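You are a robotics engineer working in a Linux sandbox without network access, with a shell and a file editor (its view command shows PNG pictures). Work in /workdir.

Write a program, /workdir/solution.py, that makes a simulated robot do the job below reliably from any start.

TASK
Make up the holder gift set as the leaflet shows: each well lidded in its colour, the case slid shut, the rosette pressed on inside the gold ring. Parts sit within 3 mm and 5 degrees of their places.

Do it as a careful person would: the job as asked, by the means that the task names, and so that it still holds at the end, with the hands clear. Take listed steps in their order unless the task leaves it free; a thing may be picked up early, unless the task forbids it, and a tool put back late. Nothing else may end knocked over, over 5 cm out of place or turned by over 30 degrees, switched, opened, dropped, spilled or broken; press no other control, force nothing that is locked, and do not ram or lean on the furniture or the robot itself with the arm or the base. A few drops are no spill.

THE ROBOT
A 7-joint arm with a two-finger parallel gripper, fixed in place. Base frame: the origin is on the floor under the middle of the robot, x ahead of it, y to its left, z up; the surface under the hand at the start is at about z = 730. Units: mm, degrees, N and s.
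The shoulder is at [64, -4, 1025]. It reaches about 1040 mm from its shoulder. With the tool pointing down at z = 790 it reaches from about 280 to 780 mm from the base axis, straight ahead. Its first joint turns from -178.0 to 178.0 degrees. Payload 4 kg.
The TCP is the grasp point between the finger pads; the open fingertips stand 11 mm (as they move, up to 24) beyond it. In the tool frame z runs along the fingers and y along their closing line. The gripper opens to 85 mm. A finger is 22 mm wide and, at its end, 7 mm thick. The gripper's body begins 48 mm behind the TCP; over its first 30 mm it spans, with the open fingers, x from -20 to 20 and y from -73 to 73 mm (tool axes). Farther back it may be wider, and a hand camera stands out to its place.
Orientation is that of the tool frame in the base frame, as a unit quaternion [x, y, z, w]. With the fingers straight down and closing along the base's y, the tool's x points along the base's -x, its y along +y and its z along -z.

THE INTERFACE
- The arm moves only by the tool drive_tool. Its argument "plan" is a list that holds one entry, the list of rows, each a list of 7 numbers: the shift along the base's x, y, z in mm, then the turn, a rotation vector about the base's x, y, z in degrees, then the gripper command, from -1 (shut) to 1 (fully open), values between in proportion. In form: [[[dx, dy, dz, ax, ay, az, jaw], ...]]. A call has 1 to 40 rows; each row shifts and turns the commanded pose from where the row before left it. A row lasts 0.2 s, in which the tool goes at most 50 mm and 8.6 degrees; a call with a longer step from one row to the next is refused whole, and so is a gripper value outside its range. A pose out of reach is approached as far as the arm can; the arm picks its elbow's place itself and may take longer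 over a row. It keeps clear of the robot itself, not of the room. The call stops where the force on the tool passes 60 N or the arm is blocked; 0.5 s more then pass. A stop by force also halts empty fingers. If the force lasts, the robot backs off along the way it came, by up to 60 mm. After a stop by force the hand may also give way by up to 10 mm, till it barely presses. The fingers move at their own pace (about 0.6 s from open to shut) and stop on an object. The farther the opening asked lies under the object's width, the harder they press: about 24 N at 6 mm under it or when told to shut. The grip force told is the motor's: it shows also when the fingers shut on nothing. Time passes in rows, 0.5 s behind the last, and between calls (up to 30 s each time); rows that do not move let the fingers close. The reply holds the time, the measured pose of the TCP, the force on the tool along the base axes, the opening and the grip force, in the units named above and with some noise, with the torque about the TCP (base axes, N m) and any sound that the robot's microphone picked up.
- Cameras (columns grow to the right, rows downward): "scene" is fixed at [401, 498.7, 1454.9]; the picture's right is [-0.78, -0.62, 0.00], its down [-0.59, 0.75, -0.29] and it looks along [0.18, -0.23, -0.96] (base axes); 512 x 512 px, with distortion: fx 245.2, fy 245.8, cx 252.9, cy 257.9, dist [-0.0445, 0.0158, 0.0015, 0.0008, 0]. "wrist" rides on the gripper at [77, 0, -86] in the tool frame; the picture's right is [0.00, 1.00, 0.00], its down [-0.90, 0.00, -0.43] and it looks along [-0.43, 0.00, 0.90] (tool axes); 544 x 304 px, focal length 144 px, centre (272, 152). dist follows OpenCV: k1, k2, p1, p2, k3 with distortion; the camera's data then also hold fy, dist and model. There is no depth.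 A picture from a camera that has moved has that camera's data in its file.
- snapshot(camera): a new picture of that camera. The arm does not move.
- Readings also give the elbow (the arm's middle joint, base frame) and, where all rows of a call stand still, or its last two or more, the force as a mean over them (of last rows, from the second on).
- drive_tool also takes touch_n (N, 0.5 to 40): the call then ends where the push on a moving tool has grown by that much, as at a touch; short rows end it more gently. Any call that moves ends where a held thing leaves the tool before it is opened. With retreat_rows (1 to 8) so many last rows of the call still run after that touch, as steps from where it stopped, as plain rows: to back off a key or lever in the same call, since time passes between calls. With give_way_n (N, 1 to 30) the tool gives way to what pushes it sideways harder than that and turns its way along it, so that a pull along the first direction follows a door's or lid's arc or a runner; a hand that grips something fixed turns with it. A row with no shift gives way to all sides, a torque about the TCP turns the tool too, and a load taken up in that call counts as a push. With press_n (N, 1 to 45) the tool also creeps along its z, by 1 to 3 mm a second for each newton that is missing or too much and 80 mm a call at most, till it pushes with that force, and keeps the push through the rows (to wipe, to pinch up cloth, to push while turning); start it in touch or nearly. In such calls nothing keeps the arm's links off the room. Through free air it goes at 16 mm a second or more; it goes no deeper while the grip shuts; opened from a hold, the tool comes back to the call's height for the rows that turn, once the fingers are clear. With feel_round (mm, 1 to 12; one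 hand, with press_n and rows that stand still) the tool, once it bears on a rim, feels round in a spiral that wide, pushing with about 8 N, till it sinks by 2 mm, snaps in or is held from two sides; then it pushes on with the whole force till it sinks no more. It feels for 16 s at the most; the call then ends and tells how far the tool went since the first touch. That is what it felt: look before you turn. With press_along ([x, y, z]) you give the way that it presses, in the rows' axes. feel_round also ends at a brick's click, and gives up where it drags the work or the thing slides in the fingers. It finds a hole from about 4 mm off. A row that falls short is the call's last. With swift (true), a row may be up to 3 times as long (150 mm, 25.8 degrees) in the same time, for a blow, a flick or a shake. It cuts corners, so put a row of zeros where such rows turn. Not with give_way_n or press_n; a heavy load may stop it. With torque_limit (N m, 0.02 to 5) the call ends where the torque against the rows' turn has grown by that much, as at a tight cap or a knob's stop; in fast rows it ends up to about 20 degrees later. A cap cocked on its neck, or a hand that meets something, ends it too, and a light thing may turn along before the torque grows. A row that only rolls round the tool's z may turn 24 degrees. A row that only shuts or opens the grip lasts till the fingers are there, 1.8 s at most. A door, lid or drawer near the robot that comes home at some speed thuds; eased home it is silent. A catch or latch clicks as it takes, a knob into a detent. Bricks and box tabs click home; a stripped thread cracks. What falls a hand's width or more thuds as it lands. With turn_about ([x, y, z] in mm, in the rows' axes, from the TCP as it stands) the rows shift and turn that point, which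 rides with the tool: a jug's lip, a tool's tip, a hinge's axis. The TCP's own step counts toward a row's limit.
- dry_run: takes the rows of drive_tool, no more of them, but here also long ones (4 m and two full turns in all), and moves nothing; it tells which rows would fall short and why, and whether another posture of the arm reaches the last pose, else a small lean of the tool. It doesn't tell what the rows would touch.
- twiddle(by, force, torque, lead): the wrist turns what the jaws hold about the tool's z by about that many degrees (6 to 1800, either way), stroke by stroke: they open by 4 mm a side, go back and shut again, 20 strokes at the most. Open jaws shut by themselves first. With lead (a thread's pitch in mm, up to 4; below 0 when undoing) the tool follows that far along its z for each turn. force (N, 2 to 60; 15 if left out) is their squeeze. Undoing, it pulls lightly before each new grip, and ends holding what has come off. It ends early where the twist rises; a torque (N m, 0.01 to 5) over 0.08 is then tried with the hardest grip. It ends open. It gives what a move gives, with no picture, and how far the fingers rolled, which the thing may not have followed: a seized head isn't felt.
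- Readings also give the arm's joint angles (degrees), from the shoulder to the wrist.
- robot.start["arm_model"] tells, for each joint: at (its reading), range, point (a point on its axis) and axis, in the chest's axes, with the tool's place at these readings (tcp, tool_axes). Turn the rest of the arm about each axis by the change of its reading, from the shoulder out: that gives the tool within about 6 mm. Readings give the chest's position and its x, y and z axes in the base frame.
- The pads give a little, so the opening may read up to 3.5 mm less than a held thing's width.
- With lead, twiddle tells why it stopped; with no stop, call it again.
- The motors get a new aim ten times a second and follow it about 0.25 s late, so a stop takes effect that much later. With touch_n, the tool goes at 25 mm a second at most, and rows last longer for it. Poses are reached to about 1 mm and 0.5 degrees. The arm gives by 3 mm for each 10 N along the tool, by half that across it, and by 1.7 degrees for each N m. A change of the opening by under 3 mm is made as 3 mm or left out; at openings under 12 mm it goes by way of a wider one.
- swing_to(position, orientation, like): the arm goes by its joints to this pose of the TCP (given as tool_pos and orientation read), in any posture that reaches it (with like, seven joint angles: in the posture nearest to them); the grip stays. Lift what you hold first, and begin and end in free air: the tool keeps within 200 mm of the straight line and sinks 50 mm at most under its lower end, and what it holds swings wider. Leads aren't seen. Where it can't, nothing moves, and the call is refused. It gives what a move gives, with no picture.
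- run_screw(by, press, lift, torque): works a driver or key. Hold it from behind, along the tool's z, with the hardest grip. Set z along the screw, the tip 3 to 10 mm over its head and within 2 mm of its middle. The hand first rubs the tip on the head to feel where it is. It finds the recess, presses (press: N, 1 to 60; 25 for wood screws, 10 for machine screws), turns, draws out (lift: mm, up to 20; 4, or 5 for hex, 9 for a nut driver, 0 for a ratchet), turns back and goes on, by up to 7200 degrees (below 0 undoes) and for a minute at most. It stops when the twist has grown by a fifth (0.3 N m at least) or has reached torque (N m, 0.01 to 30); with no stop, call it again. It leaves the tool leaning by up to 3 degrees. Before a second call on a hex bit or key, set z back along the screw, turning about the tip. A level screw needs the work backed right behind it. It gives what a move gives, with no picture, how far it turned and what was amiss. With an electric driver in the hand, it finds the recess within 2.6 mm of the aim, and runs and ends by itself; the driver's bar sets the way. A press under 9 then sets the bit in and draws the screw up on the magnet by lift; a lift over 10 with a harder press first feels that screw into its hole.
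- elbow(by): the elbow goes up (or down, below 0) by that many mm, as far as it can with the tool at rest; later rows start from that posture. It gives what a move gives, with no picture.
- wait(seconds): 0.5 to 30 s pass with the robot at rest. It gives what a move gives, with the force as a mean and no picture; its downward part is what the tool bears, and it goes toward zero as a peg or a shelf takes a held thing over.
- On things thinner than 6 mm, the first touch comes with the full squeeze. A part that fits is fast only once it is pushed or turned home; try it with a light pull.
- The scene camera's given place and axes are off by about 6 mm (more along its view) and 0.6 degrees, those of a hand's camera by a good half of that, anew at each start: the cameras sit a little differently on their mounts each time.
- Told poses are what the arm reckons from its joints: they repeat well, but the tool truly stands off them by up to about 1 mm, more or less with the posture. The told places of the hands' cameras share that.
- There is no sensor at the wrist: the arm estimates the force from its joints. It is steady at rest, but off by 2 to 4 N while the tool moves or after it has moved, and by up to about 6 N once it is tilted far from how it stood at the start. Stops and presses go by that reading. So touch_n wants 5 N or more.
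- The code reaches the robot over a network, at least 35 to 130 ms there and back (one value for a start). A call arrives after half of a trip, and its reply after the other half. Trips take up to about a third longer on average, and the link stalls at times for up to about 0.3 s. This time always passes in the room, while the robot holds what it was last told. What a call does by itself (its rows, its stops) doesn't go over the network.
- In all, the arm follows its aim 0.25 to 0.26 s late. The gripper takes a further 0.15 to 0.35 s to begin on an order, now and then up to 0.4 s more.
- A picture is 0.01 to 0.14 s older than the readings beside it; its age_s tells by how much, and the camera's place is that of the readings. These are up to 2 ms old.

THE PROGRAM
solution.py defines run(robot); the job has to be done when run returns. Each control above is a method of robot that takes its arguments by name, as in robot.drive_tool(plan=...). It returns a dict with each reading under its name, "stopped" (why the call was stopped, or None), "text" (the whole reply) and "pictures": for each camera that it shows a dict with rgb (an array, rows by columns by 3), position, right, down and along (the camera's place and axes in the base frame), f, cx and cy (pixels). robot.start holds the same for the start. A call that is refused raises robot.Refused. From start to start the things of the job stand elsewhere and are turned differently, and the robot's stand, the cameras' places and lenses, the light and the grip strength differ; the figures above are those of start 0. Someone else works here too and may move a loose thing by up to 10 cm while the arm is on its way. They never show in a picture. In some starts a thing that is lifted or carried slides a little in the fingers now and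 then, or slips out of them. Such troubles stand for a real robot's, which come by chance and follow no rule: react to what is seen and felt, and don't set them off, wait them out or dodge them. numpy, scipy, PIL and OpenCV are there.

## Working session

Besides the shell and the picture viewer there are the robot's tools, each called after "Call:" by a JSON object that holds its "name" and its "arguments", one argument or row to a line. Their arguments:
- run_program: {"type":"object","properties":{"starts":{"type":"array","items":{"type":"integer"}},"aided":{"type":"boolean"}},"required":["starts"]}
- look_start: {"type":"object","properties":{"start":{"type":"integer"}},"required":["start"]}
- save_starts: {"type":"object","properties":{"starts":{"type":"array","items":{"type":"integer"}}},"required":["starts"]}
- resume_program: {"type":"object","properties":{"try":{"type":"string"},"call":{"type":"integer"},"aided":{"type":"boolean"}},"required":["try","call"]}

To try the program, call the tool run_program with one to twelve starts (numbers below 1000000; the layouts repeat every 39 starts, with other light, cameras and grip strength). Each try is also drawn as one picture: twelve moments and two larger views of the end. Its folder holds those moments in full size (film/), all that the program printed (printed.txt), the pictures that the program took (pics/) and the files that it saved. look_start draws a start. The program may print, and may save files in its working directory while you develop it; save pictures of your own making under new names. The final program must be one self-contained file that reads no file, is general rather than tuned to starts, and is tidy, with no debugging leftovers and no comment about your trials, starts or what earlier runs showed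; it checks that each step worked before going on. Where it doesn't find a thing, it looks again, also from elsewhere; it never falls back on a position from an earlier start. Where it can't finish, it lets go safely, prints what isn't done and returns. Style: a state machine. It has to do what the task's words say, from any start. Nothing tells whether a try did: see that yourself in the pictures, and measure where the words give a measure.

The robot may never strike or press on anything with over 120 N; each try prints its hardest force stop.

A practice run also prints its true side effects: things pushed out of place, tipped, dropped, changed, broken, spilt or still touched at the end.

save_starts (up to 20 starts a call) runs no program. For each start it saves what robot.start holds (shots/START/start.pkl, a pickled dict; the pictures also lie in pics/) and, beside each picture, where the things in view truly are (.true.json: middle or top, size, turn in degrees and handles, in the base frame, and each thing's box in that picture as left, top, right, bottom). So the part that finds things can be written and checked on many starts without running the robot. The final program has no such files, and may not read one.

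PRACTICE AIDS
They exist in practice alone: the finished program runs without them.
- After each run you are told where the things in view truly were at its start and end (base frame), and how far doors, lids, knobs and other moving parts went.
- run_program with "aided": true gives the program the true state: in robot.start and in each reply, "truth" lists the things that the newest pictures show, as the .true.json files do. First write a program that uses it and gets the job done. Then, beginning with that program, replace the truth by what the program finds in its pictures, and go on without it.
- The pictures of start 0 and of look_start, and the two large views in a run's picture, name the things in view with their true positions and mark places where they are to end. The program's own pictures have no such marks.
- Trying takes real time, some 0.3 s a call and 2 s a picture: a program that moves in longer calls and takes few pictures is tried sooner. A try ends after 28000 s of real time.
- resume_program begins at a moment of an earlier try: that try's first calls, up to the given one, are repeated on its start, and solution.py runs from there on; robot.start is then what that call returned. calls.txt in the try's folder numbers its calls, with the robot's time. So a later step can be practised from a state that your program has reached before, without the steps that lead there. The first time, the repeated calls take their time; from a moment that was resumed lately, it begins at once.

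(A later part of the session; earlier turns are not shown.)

```bash
cd /workdir && sed -n 1,590p src/h_job.py
```

```text
# ---------------------------------------------------------------- the job

FAR_ROW, NEAR_ROW = ("red", "yellow", "green"), ("yellow", "green", "red")     # from the closed end, as in the leaflet
TRAVEL, HIGH_TRAVEL = TABLE + 135.0, TABLE + 170.0
MAX_TRIES = 20                                # for one step
DETOUR = 400.0                                # the cost of putting a part down to take it anew
SLIPS = ((0, 0), (4, 0), (0, 9), (0, -9), (4, 9), (4, -9), (8, 0))       # how a part may sag and swing in the fingers
RETRIES = ((0, 0), (-1.4, -0.5), (0.5, 1.4), (1.4, -0.5), (-1.1, 1.1), (0, -1.6), (0, 0))      # where to feel for a pocket or well
GOOD_HOLD = {BLOCK: 0.75, COVER: 0.62, **dict.fromkeys(LIDS.values(), 0.6)}
SHUT = flat(0, 0, SILL + 0.5 + PLATE)         # the cover, in the case's frame
MOUTH = SHUT @ Pose((243.0, 0.0, 2.4))        # the cover in front of the grooves, which flare there
FERRY = TABLE + 95.0                          # the height at which the cover is carried
PUSH_FORCE, PRESS_FORCE = 15.0, 18.0          # on the rosette
LOOKOUTS = ((280, -110), (0, -110), (-280, -110), (-220, 40), (0, 50), (220, 40), (-400, -60), (400, -60),
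            (-150, -200), (120, -200), (-300, 140), (300, 140))


class Step:
    """One part that has to go to one place, which is given in the case's frame."""

    def __init__(self, name, kind, place, base=None):
        self.name, self.kind, self.place, self.base = name, kind, place, base
        self.result = None
        self.tries = 0

    def attempt(self):
        self.tries += 1
        if self.tries > MAX_TRIES:
            raise GiveUp(f"no success with: {self.name}")


def leaflet_steps():
    blocks = [Step(f"block in pocket {k + 1}", BLOCK, flat(x, 0, FLOOR, 90)) for k, x in enumerate(POCKETS)]
    lids = [Step(f"{colour} lid on the {row} well of block {k + 1}", LIDS[colour],
                 flat(POCKETS[k], y, FLOOR + BLOCK_SIZE[2] - PLUG), blocks[k])
            for row, y, colours in (("far", WELL, FAR_ROW), ("near", -WELL, NEAR_ROW)) for k, colour in enumerate(colours)]
    cover = Step("case slid shut", COVER, SHUT)
    return blocks + lids + [cover, Step("rosette pressed on", ROSETTE, SHUT, cover)]


class GiveUp(Exception):
    """The job can't be finished."""


class Lost(Exception):
    """The part has left the fingers."""


class Job:
    """The state machine.  Each state is a method that does its work and returns the next state."""

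    def __init__(self, robot):
        self.robot, self.arm, self.eye = robot, Arm(robot), Eye()
        self.steps = leaflet_steps()
        self.bench = self.step = self.target = self.goal = None
        self.handle = self.hold = None          # how the part is held, and the hand's pose in its frame
        self.laden = self.pressed = False
        self.mishaps = []             # where parts have fallen or been laid down askew
        self.tried = []               # hand poses with which a fallen part could not be taken
        self.sweeps = iter((0, -30, 30, -60, 60, -90, 90))
        self.blocked = []             # directions in which a part could not be hauled
        self.pushed_from = None       # where the rosette lay before the last push on the table
        self.nudges, self.overrun = 0, 0.0        # centrings of the rosette so far, and how far past the middle they aim

    def run(self):
        state = self.find_case
        while state:
            checkpoint(self, state)  # DEV
            try:
                state = state()
            except Lost:
                state = self.recover
            except (GiveUp, self.robot.Refused) as trouble:
                print("Stopped:", trouble)
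                state = None if state == self.finish else self.finish
        for step in self.steps:
            if not step.result:
                print("Not done:", step.name)

    # ---- moving and looking

    def look(self, margin=4):
        picture = self.robot.snapshot(camera="wrist")["pictures"]["wrist"]
        return View(picture, self.eye, self.arm.opening, margin)

    def check_grip(self):
        arm = self.arm
        if self.laden and (arm.opening < self.handle.width - 5 or arm.squeeze < 0.5 and arm.mean_squeeze(6) < 0.2):
            self.laden = False
            raise Lost

    def go(self, *goals, **options):
        """A move through free air, which has to end at the last goal with the load still in the fingers."""
        for failures in range(5):
            arrived = self.arm.move(*goals, **options)
            self.check_grip()
            if arrived:
                return
            if failures and (self.arm.flipped or self.arm.cramped):
                self.right_arm()
            goals = goals[int(np.argmin([np.linalg.norm(goal.p - self.arm.pose.p) for goal in goals])):]
        raise GiveUp("the arm is blocked")

    def right_arm(self):
        """Turn a flipped wrist back, or a cramped elbow to the other side.  The hand swings wide, so that is done high up."""
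        arm = self.arm
        side = -float(np.sign(arm.joints[2])) if arm.cramped else 0
        for _ in range(5):
            high = within_reach(arm.aim.shifted(Z * max(0, SHOULDER[2] - arm.aim.p[2])))
            if arm.move(high) or not arm.cramped:
                break
            arm.shift(turn(Z * bearing(high.p)) @ X * 30, 10, touch_n=6)
        for lift in (70, 0, 130, -50):
            if arm.unwind(within_reach(high.shifted(Z * lift)), side):
                break

    def rise(self, height):
        self.go(within_reach(self.arm.aim.shifted(Z * height)), step=max(8.0, height / 5))

    def travel(self, goal, height=TRAVEL):
        """Up, across and down; from and to the back of the table by way of the case's line."""
        def lifted(pose):
            return within_reach(pose.shifted(Z * max(height - pose.p[2], 0)))

        def drawn_in(pose, limit):
            return pose.shifted(-frame.R[:, 1] * max(frame.inverse()(pose.p)[1] - limit, 0))

        if self.arm.flipped and not self.laden:
            self.right_arm()
        frame, ends = self.bench.frame, [lifted(self.arm.aim), lifted(goal)]
        between = [drawn_in(end, 20) for end in ends] if gap(ends[0].p, ends[1].p) > 80 else []
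        way = [ends[0], *between, ends[1]]
        way = [pose for pose, last in zip(way, [self.arm.aim] + way) if np.abs(pose.p - last.p).max() > 2 or pose.yaw != last.yaw]
        self.go(*way, goal)

    def ferry(self, goal):
        """Carry the long cover to a pose; it turns about its middle, over the open table."""
        start = self.arm.aim @ self.hold.inverse()
        clearing = self.bench.case.pose(X * 270) - self.bench.frame.R[:, 1] * 150
        way = [flat(*spot[:2], FERRY, yaw) for spot, yaw in ((clearing, start.yaw), (clearing, goal.yaw), (goal.p, goal.yaw))]
        self.go(*(within_reach(pose @ self.hold) for pose in [*way, goal]), step=22, about=self.hold.inverse().p)

    def look_from(self, x, y, height, pitch=0.0):
        """A picture with the camera over a spot of the bench."""
        frame = self.bench.frame
        self.travel(camera_over(frame((x, y, height)), frame.yaw + 90, pitch))
        return self.look()

    def look_at(self, point, height, pitch=0.0):
        """A picture from as nearly above the point as the arm and the leaflets allow."""
        x, y, _ = self.bench.frame.inverse()(point)
        for back in range(0, 200, 25):
            hand = camera_over(self.bench.frame((x, max(y, -170) - back, height)), self.bench.frame.yaw + 90, pitch)
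            if crowding(hand, FULL_OPENING, self.solids()) == 0:
                break
        self.travel(hand, min(TRAVEL, hand.p[2]))
        return self.look()

    def ease(self, hand):
        self.go(hand, step=6, spin=2)

    def lower(self, depth, force=7):
        """Down until the hand or its load bears on something."""
        self.arm.shift(Z * -depth, 1.0, touch_n=force)

    def let_go(self):
        self.laden = False
        self.arm.grip(self.handle.release)
        self.rise(28)

    # ---- what is known

    def wanted(self):
        return {step.kind for step in self.steps if not step.result}

    def placed(self, but=None):
        return [solid for step in self.steps if step.result and step is not but for solid in step.result.solids]

    def solids(self, but=None):
        return self.bench.solids(but) + self.placed()

    def place_of(self, step):
        """Where the step's part belongs, given how the part below it has come to lie."""
        place = self.bench.case.pose @ step.place
        if step.base and step.base.result:
            ideal, actual = self.bench.case.pose @ step.base.place, step.base.result.pose
            actual = flat(*actual.p[:2], ideal.p[2], ideal.yaw + wrap(actual.yaw - ideal.yaw, 180))
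            place = actual @ ideal.inverse() @ place
        return place

    def goals(self):
        """The poses at which the carried part may arrive."""
        kind, place = self.step.kind, self.place_of(self.step)
        if kind is COVER:
            return [self.bench.case.pose @ MOUTH]
        if kind is ROSETTE:       # tipped about its middle, so that its far rim meets the cover before the lower fingertip does
            return [place @ flat(0, 0, 0, yaw) @ Pose((0, -2.4, 2.8), turn(X * -11)) for yaw in (0, 180)]
        if self.step is self.steps[0]:       # tipped, so that the fingers clear the end wall
            place = place @ Pose(Z * 1.6, turn(X * 4))
        return [place @ flat(0, 0, 0, yaw) for yaw in range(0, 360, kind.period or 15)]

    def plan(self, thing):
        solids, goals = self.solids(thing), self.goals()

        def onward(hold):
            return DETOUR if leans(hold) and thing.kind is not ROSETTE else min(plan_put(thing.kind, hold, goals, solids)[0], DETOUR)

        return plan_take(thing, solids, onward)

    def case_shift(self, views, blockers):
        """How the case shows in these views, relative to where it is known to be."""
        known = self.bench.case
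        seen = refine(known, views, (1.5, 1.5, 0.7, 0, 0, 0.4), (3, 2, 2), blockers)
        note("  case", seen.score, *describe(known.pose, known.pose, seen.pose))  # DEV
        return seen.pose @ known.pose.inverse() if seen.score > 0.3 else Pose()

    def held(self, view):
        """The part as it lies in the fingers, which may have squared it up or let it slide."""
        kind = self.step.kind
        pads = view.hand @ Pose(Z * (fingertip(self.handle.width) - 6))
        known = pads.inverse() @ view.hand @ self.hold.inverse()
        upright = known.R[:, 2]
        squared = np.cross(Y, upright) * np.degrees(np.arcsin(upright[1])) / np.hypot(upright[0], upright[2])
        changes = [Pose()] + [Pose(known.R[:, 2] * -sag, turn(Y * swing) @ turn(squared)) for sag, swing in SLIPS]
        best = Thing(kind, pads @ known, 0.0)
        for number, change in enumerate(changes):
            if number > 1 and (best.score > GOOD_HOLD[kind] or not kind.period):
                break
            part = Thing(kind, pads @ change @ known)
            if kind is COVER:
                part = refine(part, [view], (2, 0.7, 2, 3, 3, 1.5), (7, 5, 4), outline=COVER.face, pivot=pads)
                part = refine(part, [view], (3, 0.7, 2, 1.5, 4, 1.5), (3, 2, 2, 1.5), pivot=pads)
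            elif kind is BLOCK:
                part = refine(part, [view], (3, 0.7, 2, 1.5, 4, 1.5), (5, 4, 3, 2, 2), pivot=pads)
            else:
                part = refine(part, [view], (3, 0.5, 0, 0, 0, 0), (5, 4, 3, 2, 2), outline=kind.in_hand, pivot=pads)
            if part.score > max(best.score + 0.03, 0.6 * GOOD_HOLD[kind]):
                best = part
        note("  held", kind.name, best.score, number, *describe(pads, pads @ known, best.pose), self.arm.opening, *truth(best))  # DEV
        self.hold = best.pose.inverse() @ view.hand
        return best

    # ---- states: getting to know the table

    def find_case(self):
        arm = self.arm
        self.rise(max(0, 1040 - arm.pose.p[2]))
        middle = float(np.clip(bearing(np.array(self.robot.start["tool_pos"])), 25, 45))
        for sweep in self.sweeps:
            lookout = Pose(SHOULDER + turn(Z * (middle + sweep)) @ (470, 0, 0), hand_axes(middle + sweep, 15))
            if not arm.unwind(lookout):
                arm.move(lookout)
            view = self.look()
            case = find_case(view)
            if case:
                self.eye.grey = view.grey
                self.bench = Bench(case)
                return self.calibrate
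        raise GiveUp("the case is not to be seen")

    def calibrate(self):
        frame, views = self.bench.frame, []
        for spot, yaw, pitch in (((0, -70, 190), 90, 20), ((-40, -50, 140), 10, 0), ((50, -70, 150), 170, 0), ((0, -40, 125), 90, 12)):
            self.travel(within_reach(frame @ Pose(spot, hand_axes(yaw, pitch))), TABLE + 125)
            views.append(self.look())
        case, mount = max((calibrate(self.bench.case.turned(yaw), views) for yaw in (0, 180)), key=lambda fit: fit[0].score)
        note("case", case.pose.p.round(2).tolist(), case.pose.yaw, case.score, mount.round(3).tolist(), *truth(case))  # DEV
        if case.score < 0.45:
            return self.find_case
        self.eye.mount, self.bench = mount, Bench(case)
        rim = case.pose([(x, y, CASE_SIZE[2]) for x in range(-110, 111, 10) for y in (-60, 60)])
        self.eye.case_hue = np.median(shades(views[0].colours(rim))[0])
        return self.survey

    def survey(self):
        self.arm.set_jaws(FULL_OPENING)
        views = [self.look_from(x, y, 370, 24) for x, y in LOOKOUTS[:3]]
        self.bench.chart(views)
        for view in views:
            self.bench.update(view, view.camera.p, 330, self.wanted())
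        note("edge", self.bench.frame.inverse()(self.bench.edge.p)[1], [(t.kind.name, *self.bench.frame.inverse()(t.pose.p)[:2].round().tolist()) for t in self.bench.loose + self.bench.leaflets])  # DEV
        return self.choose

    def choose(self):
        step = next((step for step in self.steps if not step.result), None)
        if step is None:
            return self.finish
        fresh, self.step = step is not self.step, step
        if fresh and step.kind is COVER:
            return self.review
        step.attempt()
        self.handle = HANDLES[step.kind]
        things = [thing for thing in self.bench.loose if thing.kind is step.kind]
        if not things:
            return self.hunt
        if step.kind is ROSETTE:
            self.target = max(things, key=lambda thing: thing.score)
            return self.herd
        self.target = min(things, key=lambda thing: self.plan(thing)[0])
        return self.approach

    def hunt(self):
        """Look for the missing part from one spot after another, the nearest first."""
        here = self.bench.frame.inverse()(self.arm.pose.p)
        self.arm.set_jaws(FULL_OPENING)
        for x, y in sorted(LOOKOUTS, key=lambda spot: gap(here[:2], np.array(spot))):
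            view = self.look_from(x, y, 290, 20)
            if any(thing.kind is self.step.kind for thing in self.bench.update(view, view.camera.p, 280, [self.step.kind])):
                return self.choose
        for spot in self.mishaps[::-1] + [self.bench.frame((x, -110, 0)) for x in (0, -250, 250)] if self.step.kind in SKINS else ():
            if self.find_stray(spot):
                return self.rescue
        raise GiveUp(f"no {self.step.kind.name} is to be seen")

    def recover(self):
        """The part has slipped out: see where it has come to lie."""
        lost = self.arm.pose @ self.hold.inverse()
        note("  LOST at", self.bench.frame.inverse()(lost.p))  # DEV
        self.let_go()
        self.arm.set_jaws(FULL_OPENING)
        view = self.look_at(lost.p, 260)
        note("  lies", *truth(Thing(self.step.kind, lost)))  # DEV
        self.bench.update(view, lost.p, 200, self.wanted())
        if self.step.kind in SKINS:
            self.mishaps.append(lost.p)
            return self.inspect if gap(lost.p, self.place_of(self.step).p) < 25 else self.examine
        return self.check_top if self.bench.bulk[0].distance(table_at(lost.p).p[None])[0] < 130 else self.choose

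    # ---- states: taking a part

    def sight_target(self, view):
        """Find the target and its neighbours again.  Gives how far the target has moved."""
        kind, old = self.step.kind, self.target
        found = [thing for thing in self.bench.update(view, old.pose.p, 130, self.wanted() - {COVER} | {kind}) if thing.kind is kind]
        if not found:
            self.bench.forget(old)
            self.mishaps.append(old.pose.p)
            return np.inf
        seen = self.target = min(found, key=lambda thing: gap(thing.pose.p, old.pose.p))
        if kind is BLOCK and abs(wrap(seen.pose.yaw - old.pose.yaw)) > 90:
            seen.pose = seen.turned(180).pose
        note("  seen", kind.name, seen.score, self.bench.frame.inverse()(seen.pose.p), *truth(seen))  # DEV
        turned = 0 if kind is ROSETTE else abs(wrap(seen.pose.yaw - old.pose.yaw))
        return max(gap(seen.pose.p, old.pose.p), 1.5 * turned)

    def approach(self):
        kind = self.step.kind
        cost, self.hold = self.plan(self.target)
        if self.hold is None:
            return self.haul
        self.arm.set_jaws(self.handle.gape)
        self.travel(within_reach(self.target.pose @ self.hold @ Pose(Z * -70)))
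        note(self.step.name, "cost", cost, "tip", 180 - self.hold.tilt, "lean", float(np.degrees(np.arcsin(self.hold.R[2, 1]))), "roll", roll_of(self.arm.pose))  # DEV
        moved = self.sight_target(self.look())
        if moved == np.inf and kind in SKINS:
            return self.examine
        if moved > 10 or access(self.target.pose @ self.hold, self.handle, self.solids(self.target)) == np.inf:
            return self.choose
        return self.grasp

    def haul(self):
        """Bring a part that is out of reach or hemmed in to a better spot."""
        self.arm.set_jaws(60)
        if self.sight_target(self.look_at(self.target.pose.p, 230)) > 10:
            return self.choose
        self.hold = plan_take(self.target, self.solids(self.target), handle=WEB)[1] if self.step.kind is BLOCK else None
        if self.hold:
            return self.lift_out
        hands = plan_haul(self.target, self.bench, self.solids(self.target), self.blocked)
        if hands is None:
            raise GiveUp(f"the {self.step.kind.name} lies where the fingers can't get at it")
        if not self.shove(*hands):
            self.blocked.append((hands[1].p - hands[0].p) / gap(hands[1].p, hands[0].p))
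        self.arm.set_jaws(60)
        view = self.look_at(self.target.pose.p, 230)
        self.bench.forget(self.target)
        self.bench.update(view, self.target.pose.p, 220, self.wanted())
        return self.survey

    def lift_out(self):
        """Take a hemmed-in block by its web, to put it down on the open table."""
        self.handle = WEB
        self.arm.set_jaws(WEB.gape)
        self.travel(within_reach(self.target.pose @ self.hold @ Pose(Z * -70)))
        if not self.take(32):
            return self.choose
        self.rise(25)
        self.target = self.held(self.look(1))
        return self.rest

    def take(self, clear):
        """Go in to the hold, feeling the way over the last `clear` mm, and shut the jaws.  Draws back if they miss."""
        arm, handle = self.arm, self.handle
        hand = self.target.pose @ self.hold
        self.go(within_reach(hand @ Pose(Z * -clear)), step=20)
        arm.move(hand, step=5, touch_n=9)
        miss = np.linalg.norm(arm.pose.p - hand.p)
        note("  down", arm.pose.p - hand.p, arm.force)  # DEV
        if miss < 5:
            self.hold = self.target.pose.inverse() @ arm.pose
            arm.grip(0)
            note("  grip", arm.opening, arm.squeeze, arm.force)  # DEV
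            if -3.5 < arm.opening - handle.width < 7:
                self.bench.forget(self.target)
                self.laden = True
                return True
            arm.grip(handle.gape)
        self.go(within_reach(hand @ Pose(Z * -70)), step=15)
        return False

    def grasp(self):
        if self.take(32):
            return self.carry
        self.sight_target(self.look())
        return self.choose

    def carry(self):
        kind = self.step.kind
        if kind is COVER:
            self.draw_cover()
        else:
            self.rise(25)
        part = self.held(self.look(1))
        _, self.goal = plan_put(kind, self.hold, self.goals(), self.solids())
        if self.goal is None or leans(self.hold):
            self.target = part
            return self.rest
        if kind is COVER:
            self.ferry(self.goal @ Pose(X * 25))
            return self.insert
        self.travel(within_reach(self.goal.shifted(Z * 20) @ self.hold))
        return self.seat

    def rest(self):
        """Put the part down on the table, to take it again in a way that suits its place."""
        kind, solids, goals = self.step.kind, self.solids(), self.goals()
        later = sorted(((cost + plan_put(kind, hold, goals, solids)[0], hold) for cost, hold in HANDLES[kind].holds
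                        if not leans(hold)), key=lambda option: option[0])[:4]
        _, pose = plan_rest(self.target, self.hold, later, self.bench, solids)
        if pose is None:
            raise GiveUp(f"there is no room to take the {kind.name} anew")
        note("  rest at", self.bench.frame.inverse()(pose.p), pose.yaw - self.bench.frame.yaw)  # DEV
        if kind is COVER:
            self.ferry(pose.shifted(Z * 20))
        else:
            self.travel(within_reach(pose.shifted(Z * 20) @ self.hold))
        self.held(self.look(1))
        self.go(pose.shifted(Z * 10) @ self.hold, step=8, spin=3)
        self.lower(16)
        self.let_go()
        self.bench.loose.append(Thing(kind, pose))
        return self.choose

    # ---- states: blocks and lids

    def seat(self):
        arm = self.arm
        view = self.look(1)
        part = self.held(view)
        for solid in part.solids:
            view.block_out(solid, 3)
        hand = self.case_shift([view], self.placed()) @ self.goal @ self.hold
        self.ease(hand.shifted(Z * 10))
        for offset in RETRIES:
            arm.shift(hand.p + self.bench.frame.R @ (*offset, 10) - arm.aim.p)
            self.lower(14, 6)
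            note("  touch", offset, arm.pose.p - hand.p, arm.force)  # DEV
            self.check_grip()
            if arm.pose.p[2] - hand.p[2] < 3:
                break
        else:
            arm.press(9, 3, feel_round=4)
            note("  FELT", arm.pose.p - hand.p, arm.force)  # DEV
        if self.step.base:
            arm.stir(1.8, 5)
            note("  stirred", arm.pose.p - hand.p, arm.force)  # DEV
        self.let_go()
        return self.inspect

    def verify(self, step):
        """Look from two sides whether the step's part sits in its place.  If so, that is the step's result."""
        place, step.result = self.place_of(step), None
        x = self.bench.frame.inverse()(place.p)[0]
        self.arm.set_jaws(60)
        views = [self.look_from(x + side, 20, 215) for side in (-40, 40)]
        shift = self.case_shift(views, self.placed())
        blockers = self.bench.case.solids + self.placed()
        part = refine(Thing(step.kind, shift @ place), views, (3, 3, 3, 4, 4, 3 if step.kind.period else 0), (5, 4, 3, 2, 2), blockers)
        part.pose = shift.inverse() @ part.pose
        off = place.inverse() @ part.pose
        note("  result", part.score, off.p, turn_of(off.R), *truth(part))  # DEV
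        if part.score > 0.55 and np.abs(off.p).max() < 3 and np.abs(turn_of(off.R)).max() < 4.5:
            step.result = part
        else:
            self.mishaps.append(place.p)
        return step.result

    def inspect(self):
        return self.choose if self.verify(self.step) else self.examine

    def review(self):
        """Before the case is shut: check anew the lids near which something has fallen, and where the case stands."""
        for step in self.steps:
            if step.kind in LIDS.values() and any(gap(spot, step.result.pose.p) < 90 for spot in self.mishaps) and not self.verify(step):
                self.step = step
                return self.examine
        case = self.bench.case
        seen = self.case_shift([self.look_from(x, 20, 215) for x in (-60, 60)], self.placed()) @ case.pose
        if gap(seen.p, case.pose.p) > 1.5:
            case.pose = seen.levelled(TABLE)
        return self.survey

    # ---- states: fallen blocks and lids

    def find_stray(self, spot):
        """Look from all sides for a part of the kind in hand that lies near the spot, but not plainly on the table."""
        bench, kind = self.bench, self.step.kind
        self.arm.set_jaws(FULL_OPENING)
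        views = [self.look_at(spot + bench.frame.R @ (x, y, 0), 235, pitch)
                 for x, y, pitch in ((0, -120, 35), (-100, 0, 10), (0, 80, 0), (100, 0, 10), (0, 0, 15))]
        bench.update(views[-1], spot, 230, self.wanted())
        known = [bench.case, Thing(FITTINGS, bench.case.pose), Thing(FELT_INSERT, bench.case.pose), *bench.leaflets, *bench.loose]
        self.target = find_fallen(views, kind, spot, bench, known + [step.result for step in self.steps if step.result])
        note("  stray", kind.name, self.target.score, bench.frame.inverse()(self.target.pose.p), self.target.pose.tilt, *truth(self.target))  # DEV
        return self.target.score > 0.05

    def examine(self):
        """Unless every part of the kind is known to stand ready, look closely where the last mishap was."""
        kind = self.step.kind
        ready = sum(thing.kind is kind for thing in self.bench.loose)
        needed = sum(step.kind is kind and not step.result for step in self.steps)
        return self.rescue if ready < needed and self.find_stray(self.mishaps[-1]) else self.choose

    def rescue(self):
        """Take a fallen part however it can be got at."""
        self.step.attempt()
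        plan = plan_rescue(self.target, self.solids() + [TABLE_TOP] + Thing(FELT_INSERT, self.bench.case.pose).solids, self.tried)
        if plan is None:
            raise GiveUp(f"a fallen {self.step.kind.name} lies where the fingers can't get at it")
        self.handle, self.hold = plan
        hand = self.target.pose @ self.hold
        note("  rescue", self.handle.width, "slope", 180 - hand.tilt, self.bench.frame.R.T @ hand.R[:, 2] * 10, "roll", roll_of(hand), self.hold.p)  # DEV
        self.arm.set_jaws(self.handle.gape)
        self.travel(within_reach(hand @ Pose(Z * -70)), HIGH_TRAVEL)
        if self.take(60):
            self.tried = []
            return self.lay
        self.tried.append(hand)
        self.mishaps.append(self.target.pose.p)
        return self.examine

    def uncock(self):
        """A lid that hangs askew in a well may be wedged there, and would lift the block: turn it upright first."""
        lid, disc = self.target.pose, Z * PLUG
        wells = [self.place_of(step)(disc) for step in self.steps if step.kind in LIDS.values()]
        if self.step.kind is not BLOCK and 12 < lid.tilt < 55 and min(np.linalg.norm(lid(disc) - well) for well in wells) < 9:
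            axis = np.cross(lid.R[:, 2], Z)
            hand = Pose(lid(disc), turn(axis / np.linalg.norm(axis) * lid.tilt) @ lid.R) @ Pose(-disc) @ self.hold
            if crowding(hand, self.handle.width, self.bench.solids()) + strain(hand) < np.inf:
                self.arm.move(hand, spin=2, about=self.hold.inverse()(disc), touch_n=15)
                note("  uncocked", turn_of(self.arm.pose.R @ hand.R.T), self.arm.force)  # DEV

    def lay(self):
        """Lay the part on the open table, turned as far toward upright as the wrist allows."""
        arm = self.arm
        hand = plan_laying(self.target, self.hold, self.handle, self.bench, self.solids())
        if hand is None:
            raise GiveUp(f"there is no room to lay a fallen {self.step.kind.name} down")
        self.uncock()
        note("  lay", self.bench.frame.inverse()(hand.p), "slope", 180 - hand.tilt, "tilt", (hand @ self.hold.inverse()).tilt)  # DEV
        arm.shift(Z * 25, 5, touch_n=20)
        self.travel(within_reach(hand.shifted(Z * 12)), HIGH_TRAVEL)
        self.lower(14)
        self.laden = False
        arm.grip(self.handle.release)
        self.go(within_reach(arm.aim @ Pose(Z * -35)), step=7)
        self.mishaps.append(hand.p)
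        arm.set_jaws(FULL_OPENING)
        self.bench.update(self.look_at(hand.p, 260), hand.p, 200, self.wanted())
        note("  lies", *truth(Thing(self.step.kind, hand)))  # DEV
        return self.examine

    # ---- states: the cover

    def draw_cover(self):
        """Lift the cover; if it leans on the case, draw it away first.  It squares up to leaning pads, and then hangs low."""
        arm, case = self.arm, self.bench.case.pose
        front = self.target.pose([(COVER_ENDS[0], y, 0) for y in (-60, 0, 60)])
```

```bash
cd /workdir && cat src/f_strays.py && sed -n 1,79p src/f_find.py
```

```text
# ---------------------------------------------------------------- finding fallen parts

WOOD, PAINT, RIM = range(3)


class Skin:
    """Points on a thing's surface.  Each has a normal, as long as the area that it stands for, and a look."""

    def __init__(self, middle, face, hull, patches):
        self.middle, self.face, self.hull = middle, face, hull - middle
        self.point, self.normal, self.look = (np.concatenate(column) for column in zip(*patches))
        self.point = self.point - self.middle

    @staticmethod
    def patch(points, normal, area, look):
        return np.array(points, float), np.broadcast_to(normal, np.shape(points)) * area / len(points), np.full(len(points), look)

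    @classmethod
    def band(cls, centre, radius, outward, upward, width, look, count=14):
        ring = Outline.ring(centre, radius, -1, BRIGHT, count)
        return cls.patch(ring.point, ring.inward * outward + Z * upward, 2 * np.pi * radius * width, look)


def block_skin():
    half, patches = np.multiply(BLOCK_SIZE, (1, 1, 0.5)), []
    for axis, side in itertools.product(np.eye(3), (-1, 1)):
        for inset, look, area in ((3.5, WOOD, 4 * half.prod() / (half @ axis)), (0, RIM, 30 * half @ (1 - axis))):
            points = Box(Pose(Z * half[2] + side * axis * half), (half - inset) * (1 - axis)).lattice(13)
            points = np.unique(points, axis=0)
            border = (np.abs(points - Z * half[2]) > half - 0.1).sum(1) > 1
            patches.append(Skin.patch(points[border] if look == RIM else points, side * axis, area, look))
    patches += [Skin.band((x, 0, BLOCK_SIZE[2]), WELL_RADIUS, 0, 1, 9, RIM, 18) for x in (-WELL, WELL)]
    return Skin(Z * half[2], 4 * half[0] * half[1], BLOCK.solids[0].lattice(30), patches)


def lid_skin():
    """Normals are bent away from where the disc would hide the point."""
    bands = ((KNOB, 4, 0, 1, 6, PAINT, 5), (22, 6.5, 1, 0.4, 7, PAINT, 8), (15, 6.5, 0.8, 0.7, 7, PAINT, 8),
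             (DISC + 1, 12, 0, 1, 7, PAINT, 10), (DISC, 18.5, 0, 1, 5, PAINT), (8, 21, 1, 0, 5, PAINT, 20),
             (PLUG, 20.5, 0.7, -0.7, 3, PAINT, 20), (3, 18.5, 1, -0.3, 6, WOOD), (0, 16, 0, -1, 6, WOOD), (0, 8, 0, -1, 11, WOOD, 8),
             (DISC, 21, 0, 1, 4, RIM), (0, 18.5, 0, -1, 4, RIM), (KNOB - 0.5, 6, 0, 1, 12, RIM, 10))
    return Skin(Z * 9, np.pi * 21 ** 2, rings([20], 8), [Skin.band(Z * z, *band) for z, *band in bands])


SKINS = {BLOCK: block_skin(), **dict.fromkeys(LIDS.values(), lid_skin())}
QUARTER_TURNS = Rotation.create_group("O").as_matrix()
WOODEN = (BLOCK, COVER, ROSETTE, FITTINGS, *LIDS.values())
# Hue and its spread, least and most saturation, and what else has that colour.
PAINTS = {LIDS["red"]: (-3, 15, 0.35, 2, (FELT_INSERT,)), LIDS["yellow"]: (47, 13, 0.55, 2, (ROSETTE,)),
          LIDS["green"]: (115, 55, 0.15, 2, ()), BLOCK: (0, 0, 0, 0, ())}


class Evidence:
    """For each pixel and look: from -1 if it isn't there, to 1 if it is there and nothing known accounts for it."""

    def __init__(self, view, kind, bench, known):
        self.view = view
        rows, columns = np.indices(view.clear.shape).reshape(2, -1)
        eye, rays = view.camera.p, np.c_[(np.c_[columns, rows] - view.centre) / view.f, np.ones(len(rows))] @ view.camera.R.T
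        owners, solids = zip((None, TABLE_TOP), *((thing.kind, solid) for thing in known for solid in thing.solids))
        depths = np.array([solid.entry(eye, rays) for solid in solids])
        depth, first = np.minimum(depths.min(0), 2000), depths.argmin(0)
        hits = eye + rays * depth[:, None]
        cluttered = (first == 0) & ~bench.lookup(bench.ever_bare, hits)
        wells = sum((first == k) & (solid.distance(hits) > 1) for k, solid in enumerate(solids) if owners[k] is BLOCK)
        wells = np.broadcast_to(wells, len(hits)).reshape(view.clear.shape) > 0
        self.depth = (depth.reshape(wells.shape) + 12 * wells) * view.clear

        image = cv2.GaussianBlur(np.maximum(view.image, 0), (0, 0), 0.6) + 0.1
        hue, saturation, value = shades(image)
        dim = np.clip(8.5 - 10 * value / cv2.dilate(value, np.ones((31, 31))), 0, 1)       # as an empty well is
        layers = []
        for middle, spread, least, most, lookalikes in ((view.eye.case_hue + 17, 12, 0.17, 0.55, WOODEN), PAINTS[kind]):
            match = np.minimum((spread - np.abs(hue - middle)) / 3, np.minimum(saturation - least, most - saturation) / 0.04)
            explained = cluttered | np.array([owner in (kind, LEAFLET, *lookalikes) for owner in owners])[first]
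            explained = cv2.dilate(explained.reshape(hue.shape).astype(np.uint8), np.ones((5, 5)))
            explained = np.where(wells & (kind is not BLOCK) & (not layers), dim, explained)
            layers.append(np.clip(match, -np.clip(value / 0.4 - 0.4, 0, 1), (1 - explained) * np.clip(value / 0.2 - 0.8, 0, 1)))
        layers[PAINT] = np.maximum(layers[PAINT], cv2.dilate(layers[PAINT], np.ones((3, 3))) - 0.6)
        slopes = np.gradient(cv2.GaussianBlur(np.log(image + 0.1), (0, 0), 0.6), axis=(0, 1))
        steepness = np.minimum(np.sqrt(np.square(slopes).sum((0, 3))) / 0.12, 1.3)
        layers.append(steepness - cv2.GaussianBlur(steepness, (0, 0), 6) - 0.1)
        self.layers = cv2.GaussianBlur(np.dstack(layers).astype(np.float32), (0, 0), 0.7)

    def at(self, local, look):
        """The evidence for points of the camera's frame; none where they are hidden."""
        columns, rows = np.moveaxis(np.clip(self.view.pixels(local) + 0.5, 0, np.array(self.depth.shape[::-1]) - 1).astype(int), -1, 0)
        return self.layers[rows, columns, look] * (local[..., 2] < self.depth[rows, columns] - 1.5) * (local[..., 2] > 20)

    def weigh(self, skin, places, turns):
        """The area by which the picture speaks for the thing lying at each of the poses."""
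        camera = self.view.camera.inverse()
        turns = (camera.R @ turns).transpose(0, 2, 1)
        local = skin.point @ turns + camera(places)[:, None]
        facing = -np.einsum("ijk,ijk->ij", skin.normal @ turns, local) / np.sqrt(np.einsum("ijk,ijk->ij", local, local))
        return (np.maximum(facing, 0) * self.at(local, skin.look)).sum(1)


def wells_show(views, pose, blockers):
    """How much darker the pictures are in the wells of a block at this pose than beside them."""
    total = 0.0
    for view, y in itertools.product(views, (-14, -11, 11, 14)):
        sight = pose.inverse()(view.camera.p) - Z * BLOCK_SIZE[2]
        dark, light = (view.colours(pose([(x, y, BLOCK_SIZE[2]) for x in xs]), blockers).sum(1)
                       for xs in ((-29, -22, -15, 15, 22, 29), (-42, -2, 2, 42)))
        if sight[2] > 0 and len(dark) + len(light) > 7:
            total += sight[2] / np.linalg.norm(sight) * (0.88 - np.median(dark) / np.median(light))
    return total


def find_fallen(views, kind, centre, bench, known):
    """The block or lid that lies in any attitude near a spot, and is none of the known things.

    Random poses are bred: the best are kept and varied by ever less.  The score is the share of its face that shows.
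    """
    evidence = [Evidence(view, kind, bench, known) for view in views]
    skin, chance = SKINS[kind], np.random.default_rng()
    walls = [TABLE_TOP] + [solid for thing in known if thing.kind in (CASE, FITTINGS, FELT_INSERT, BLOCK)
                           for solid in thing.solids if solid.distance(centre[None])[0] < 250]

    def weigh(places, turns):
        hull = (skin.hull @ turns.transpose(0, 2, 1) + places[:, None]).reshape(-1, 3)
        sunk = -np.min([wall.distance(hull) for wall in walls], axis=0).reshape(len(places), -1).min(1)
        taken = sum(np.linalg.norm(places - thing.pose(skin.middle), axis=1) < 9 for thing in known if thing.kind is kind)
        return sum(e.weigh(skin, places, turns) for e in evidence) / len(views) / skin.face - 0.04 * np.maximum(sunk - 1, 0) - taken

    spots = table_at(centre)(chance.uniform((-200, -200, 3), (200, 200, 95), (300000, 3)))
    promise = sum(np.maximum(*(e.at(e.view.camera.inverse()(spots), look) for look in (WOOD, PAINT))) for e in evidence)
    places = spots[np.argsort(-promise)[:1500:5]]
    turns = np.tile(np.eye(3), (len(places), 1, 1))
    for shift, spin, keep in zip(np.geomspace(8, 0.5, 16), np.r_[180, np.geomspace(25, 1, 15)], np.geomspace(300, 4, 16).astype(int)):
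        brood = min(1500 // len(places), 30) * 5
        wobble = chance.normal(size=(len(places), brood, 6)) * np.linspace(0, 2, brood)[:, None]
        places = (places[:, None] + shift * wobble[..., :3]).reshape(-1, 3)
        turns = turn(spin * wobble[..., 3:].reshape(-1, 3)) @ np.repeat(turns, brood, axis=0)
        turns[1::5] = turns[1::5] @ chance.choice(QUARTER_TURNS, len(turns[1::5]))
        scores = weigh(places, turns)
        best = scores.reshape(-1, brood).argmax(1) + np.arange(0, len(scores), brood)
        best = best[np.argsort(-scores[best])[:keep]]
        places, turns, scores = places[best], turns[best], scores[best]
    ways = [Pose(places[0], turns[0] @ turn(X * angle)) @ Pose(-skin.middle) for angle in (0, 180)]
    return Thing(kind, max(ways, key=lambda pose: wells_show(views, pose, walls)) if kind is BLOCK else ways[0], scores[0])


# ---------------------------------------------------------------- finding things

def fretwork(cell):
    """How the cover's plate looks from above, roughly."""
    xs, ys = (np.arange(-int(half / cell), int(half / cell) + 1) * cell for half in (102, 48))
    points = np.array([(x, y, 0) for y in ys for x in xs])
    holes = sum(np.exp(-(((petal.inverse()(points) - (6.5, 0, 0)) / (4.5, 2.6, 1)) ** 2).sum(1)) for petal in PETALS)
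    return -holes.reshape(len(ys), len(xs)).astype(np.float32)


FRETWORK_CELL = 1.5
FRETWORK = fretwork(FRETWORK_CELL)


def match_fretwork(view, cover, slack):
    """The cover, slid in its own plane by up to `slack` to where the fretwork agrees best; scored by that."""
    image, clear, steps = view.plan(cover.pose, 102 + slack, FRETWORK_CELL)
    measure = image @ np.float32((0.8, 0.2, -0.7))
    margin = (len(steps) - len(FRETWORK)) // 2 - int(slack / FRETWORK_CELL)
    weight = clear.astype(np.float32)
    mean = cv2.GaussianBlur(measure * weight, (0, 0), 14) / (cv2.GaussianBlur(weight, (0, 0), 14) + 1e-3)
    scores = cv2.matchTemplate(((measure - mean) * weight)[margin:-margin], FRETWORK, cv2.TM_CCOEFF_NORMED)
    _, score, _, where = cv2.minMaxLoc(scores)
    shift = (where - (np.array(scores.shape[::-1]) - 1) / 2) * FRETWORK_CELL
    return Thing(COVER, cover.pose.nudged([*shift, 0, 0, 0, 0]), score)


def settle_cover(cover, view, blockers):
    """Fit a roughly known cover: by its rim, then by its fretwork, which also scores it."""
    cover = refine(cover, [view], (15, 15, 6, 4, 4, 5), (7, 5, 4, 3), blockers, COVER.face)
    cover = match_fretwork(view, cover, 24)
    if cover.score > 0.12:
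        cover = refine(cover, [view], (4, 4, 5, 3, 3, 2), (3, 2, 2, 1.5), blockers)
    return match_fretwork(view, cover, 0)


def lip_evidence(view, cover, blockers):
    """How well the rim, and the redder wood of the lip, agree with the cover lying this way round."""
    colours = view.colours(cover.pose([(LIP[0] + 5, y, LIP[2]) for y in range(-45, 46, 10)]), blockers)
    reddish = (colours[:, 1] < 0.72 * colours[:, 0]).sum() - 0.5 * len(colours)
    return reddish / 20 + refine(cover, [view], (0.1, 0, 0, 0, 0, 0), (2,), blockers, COVER.face).score


def find_covers(view, ground, radius, blockers):
    guesses = search(view, COVER, ground, radius, 4.0, 5, 0.4, blockers)
    guesses += [Thing(COVER, guess.pose @ Pose(R=turn(Y * slope))) for guess in guesses[:2] for slope in (-5, 5)]
    guesses += [guess.turned(180) for guess in guesses]
    best = max((settle_cover(guess, view, blockers) for guess in guesses), key=lambda cover: cover.score, default=None)
    if best is None or best.score < 0.5:
        return []
    local = ground.inverse() @ best.pose
    if local.tilt > 20 or abs(local.p[2] - COVER.rest) > 26:
        return []
    return [max((best, best.turned(180)), key=lambda cover: lip_evidence(view, cover, blockers))]


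def rings(radii, z):
    return np.concatenate([Outline.ring((0, 0, z), radius, 1, BRIGHT, 20).point for radius in radii])


def shades(colours):
    """Hue (-180 to 180), saturation and value."""
    hsv = cv2.cvtColor(np.maximum(colours, 0).reshape(1, -1, 3), cv2.COLOR_RGB2HSV).reshape(colours.shape)
    return wrap(hsv[..., 0]), hsv[..., 1], hsv[..., 2]


def bare(colours):
    _, saturation, value = shades(colours)
    return (saturation < 0.15) & (value > 0.55) & (value < 1.2)


def stands_on_table(view, thing, radius, blockers):
    """Tells a thing from a printed picture of it."""
    colours = view.colours(thing.pose(rings((radius, radius + 6), 0)), blockers + thing.solids)
    return len(colours) >= 8 and bare(colours).mean() > 0.4
```

```bash
cd /workdir && cat t32.py off.py && ls shots | wc -l && ls | tr '\n' ' ' && sed -n 110,203p src/f_find.py
```

```text
from off import *
P,eye,bench=load('128_start10047')
print(bench.case.pose.p,bench.case.score,eye.mount)
kind=LIDS['yellow']
for c,op in ((89,30),(91,85),(95,85),(99,85)):
    v=View(P[c],eye,op,4); g=flat(466,398,TABLE)
    for guess in search(v,kind,g,130,2.0,12,0.55,bench.bulk):
        lid=refine(guess,[v],(5,5,0,0,0,0),(3,2,2),bench.bulk,kind.face)
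        col=v.colours(lid.pose(rings((10,13,16),DISC)),bench.bulk+lid.solids[:1])
        if len(col)<20: continue
        h,s,val=shades(col); rough=np.median(np.abs(np.diff(val))/np.maximum(val[1:]+val[:-1],0.01)*2)
        k=round_kind(v,lid.pose,bench.bulk+lid.solids[:1])
        if gap(lid.pose.p,g.p)<20: print(c,lid.pose.p,round(lid.score,2),np.median([h,s,val],axis=1),round(rough,3),k and k.name,stands_on_table(v,lid,32,bench.bulk))
"""Offline views of a try of the final build."""
from sol import *
import glob,json
np.set_printoptions(suppress=True,precision=2,linewidth=160)
def load(run):
    d='runs/'+run; js=sorted(glob.glob(d+'/pics/*_wrist.json'))[1:]
    snaps=[int(l.split()[0]) for l in open(d+'/calls.txt') if 'snapshot' in l]
    P={}
    for j,c in zip(js,snaps):
        m=json.load(open(j)); m['rgb']=cv2.imread(j[:-4]+'png')[...,::-1].copy(); P[c]=m
    eye=Eye(); ks=list(P); v=View(P[ks[0]],eye,85,4); case=find_case(v); eye.grey=v.grey
    views=[View(P[k],eye,85,4) for k in ks[1:5]]
    case,mount=max((calibrate(case.turned(yaw),views) for yaw in (0,180)),key=lambda f:f[0].score)
    eye.mount=mount; bench=Bench(case)
    rim=case.pose([(x,y,CASE_SIZE[2]) for x in range(-110,111,10) for y in (-60,60)]); eye.case_hue=np.median(shades(views[0].colours(rim))[0])
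    return P,eye,bench
40
NOTES.md bt.py bt2.py build.py c13.py chk.py cols.py dev.py devsol.py drop.py dv.py ed.py el.py ends.png ends.py exp1.py exp10.py exp11.py exp12.py exp13.py exp14.py exp15.py exp16.py exp17.py exp18.py exp19.py exp2.py exp20.py exp21.py exp3.py exp30.py exp31.py exp32.py exp4.py exp40.py exp41.py exp42.py exp43.py exp44.py exp45.py exp46.py exp47.py exp48.py exp5.py exp6.py exp7.py exp8.py exp9.py final_v1.py final_v2.py final_v3.py final_v4.py final_v5.py final_v6.py fit1.pkl fit1.py fit2.pkl fit2.py fl.py fz.py geo.py inhand.py js.py lay.py leaf.png leaf.py lg.py lib0.py m.png mA.py mB.py mont.py ng.py off.py ov.py pics pr.py ring.pkl rp.py rs.py runs sd.py seq.py shots sm.py sol.py solution.py src src_v1 src_v2 src_v3 src_v4 src_v5 src_v6 src_v7 src_v8 start0 t1.py t10.py t11.py t12.py t13.py t14.py t15.py t16.py t17.py t18.py t19.py t2.py t20.py t21.py t22.py t23.py t24.py t25.py t26.py t27.py t28.py t29.py t3.py t30.py t31.py t32.py t4.py t5.py t6.py t7.py t8.py t9.py tmp.png tr.py view vw.py def off_colour(image, background):
    """How far the colour, whatever its brightness, is from that of the pixels marked as background."""
    tone = image / np.maximum(image.sum(2, keepdims=True), 0.05)
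    return np.linalg.norm(tone - np.median(tone[background], axis=0), axis=2)


def centre_rosette(view, rosette):
    """Move the pose to the middle of the patch that differs in colour from the table."""
    pose = rosette.pose
    for _ in range(3):
        image, _, steps = view.plan(pose.shifted(Z * 7), 26, 0.5)
        x, y = np.meshgrid(steps, steps)
        distance = np.hypot(x, y)
        contrast = off_colour(image, (distance > 24) & (distance < 26))
        patch = (distance < 13) | (distance < 25.5) & (contrast > 0.5 * np.median(contrast[distance < 17]))
        pose = pose.nudged([x[patch].mean(), y[patch].mean(), 0, 0, 0, 0])
    return Thing(ROSETTE, pose, rosette.score)


PETAL_SHARE = np.interp(np.hypot(*np.mgrid[-30:30.1:0.5, -30:30.1:0.5]), (19, 27), (1, 0)).astype(np.float32)


def rosette_on_cover(view, cover):
    """The rosette's place in the cover's frame, or None: where it best explains what is yellower or brighter than the wood."""
    image, clear, steps = view.plan(cover.pose.shifted(Z * 6), 105, 0.5)
    x, y = np.meshgrid(steps, steps)
    radius = np.hypot(x, y)
    around = (radius > 30) & (radius < 33)
    contrast, glare = off_colour(image, around), image[..., 1] / np.median(image[around][:, 1])
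    wood = (clear & (np.abs(y) < 52) & ((radius < 24) | (radius > 29.5))).astype(np.float32)       # without the gold ring

    _, density, _, spot = cv2.minMaxLoc(cv2.blur(wood * (contrast > 0.06) * (glare > 0.55), (60, 60)))
    note("  density", density)  # DEV
    if density < 0.35:
        return None
    distance = np.hypot(x - steps[spot[0]], y - steps[spot[1]])
    gold = (contrast > 0.5 * np.median(contrast[distance < 15])) | (glare > 1.2)
    fit = 2 * cv2.filter2D(wood * gold, -1, PETAL_SHARE) - cv2.filter2D(wood, -1, PETAL_SHARE ** 2)
    return np.r_[steps[list(cv2.minMaxLoc(fit, (distance < 14).astype(np.uint8))[3])], 0]


def find_rosettes(view, ground, radius, blockers):
    guesses = search(view, ROSETTE, ground, radius, 2.0, 12, 0.6, blockers)
    return [centre_rosette(view, guess) for guess in guesses
            if round_kind(view, guess.pose, blockers) is ROSETTE and stands_on_table(view, guess, 32, blockers)]


def find_blocks(view, ground, radius, blockers):
    blocks = [refine(guess, [view], (5, 5, 0, 0, 0, 5), (3, 2, 2), blockers)
              for guess in search(view, BLOCK, ground, radius, 2.0, 6, 0.55, blockers)]
    return [block for block in blocks if block.score > 0.87 and stands_on_table(view, block, 58, blockers)]


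def find_case(view):
    guesses = search(view, CASE, table_at(view.camera.p), 450, 3.5, 3, 0.4)
    cases = [refine(guess, [view], (15, 15, 8, 0, 0, 5), (5, 4, 3, 2, 2)) for guess in guesses]
    for case in sorted(cases, key=lambda case: -case.score):
        felt = view.colours(case.pose([(x, y, FELT) for x in (-35, 35) for y in range(-40, 41, 8)]), case.solids)
        if case.score > 0.45 and len(felt) >= 6 and np.mean(felt[:, 1] < 0.45 * felt[:, 0]) > 0.7:
            return Thing(CASE, case.pose.levelled(TABLE))
    return None


def find_leaflets(view, bench, blockers):
    """Sheets that stand behind the case and face the robot."""
    leaflets = []
    for guess in search(view, LEAFLET, table_at(view.camera.p), 650, 6.0, 14, 0.6, blockers):
        local = bench.inverse() @ guess.pose
        paper = view.colours(guess.pose(SHEET([(x, 15, 0) for x in range(-200, 201, 10)])))
        table = view.colours(guess.pose([(x, -10, 0) for x in range(-200, 201, 10)]))
        if (abs(local.yaw) < 25 and CASE_SIZE[1] < local.p[1] < 350 and min(len(paper), len(table)) >= 10
                and bare(table).mean() > 0.5 and np.median(paper.min(1)) > 1.15 * np.median(table)):
            leaflets.append(refine(guess, [view], (40, 8, 0, 0, 0, 4), (8, 6, 4, 3, 2), blockers))
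    return [leaflet for leaflet in leaflets if leaflet.score > 0.55]


def find_edge(view, bench):
    """The bench's frame, moved toward the robot as far as the clearest step from table to floor."""
    image, clear, steps = view.plan(bench, 450, 3.0)
    slope = np.gradient(cv2.GaussianBlur(image.mean(2), (0, 0), 1.0), axis=0)
    steepness = [np.median(row[seen]) if seen.sum() > 60 and y < -CASE_SIZE[1] - 30 else 0 for row, seen, y in zip(slope, clear, steps)]
    return bench @ Pose(Y * steps[np.argmax(steepness)])


def distinct(things, apart):
    """Of things that lie closer than `apart`, only the best."""
    kept = []
    for thing in sorted(things, key=lambda thing: -thing.score):
        if all(gap(thing.pose.p, other.pose.p) > apart for other in kept):
            kept.append(thing)
    return kept


FINDERS = {BLOCK: find_blocks, COVER: find_covers, ROSETTE: find_rosettes, **dict.fromkeys(LIDS.values(), find_lids)}
```

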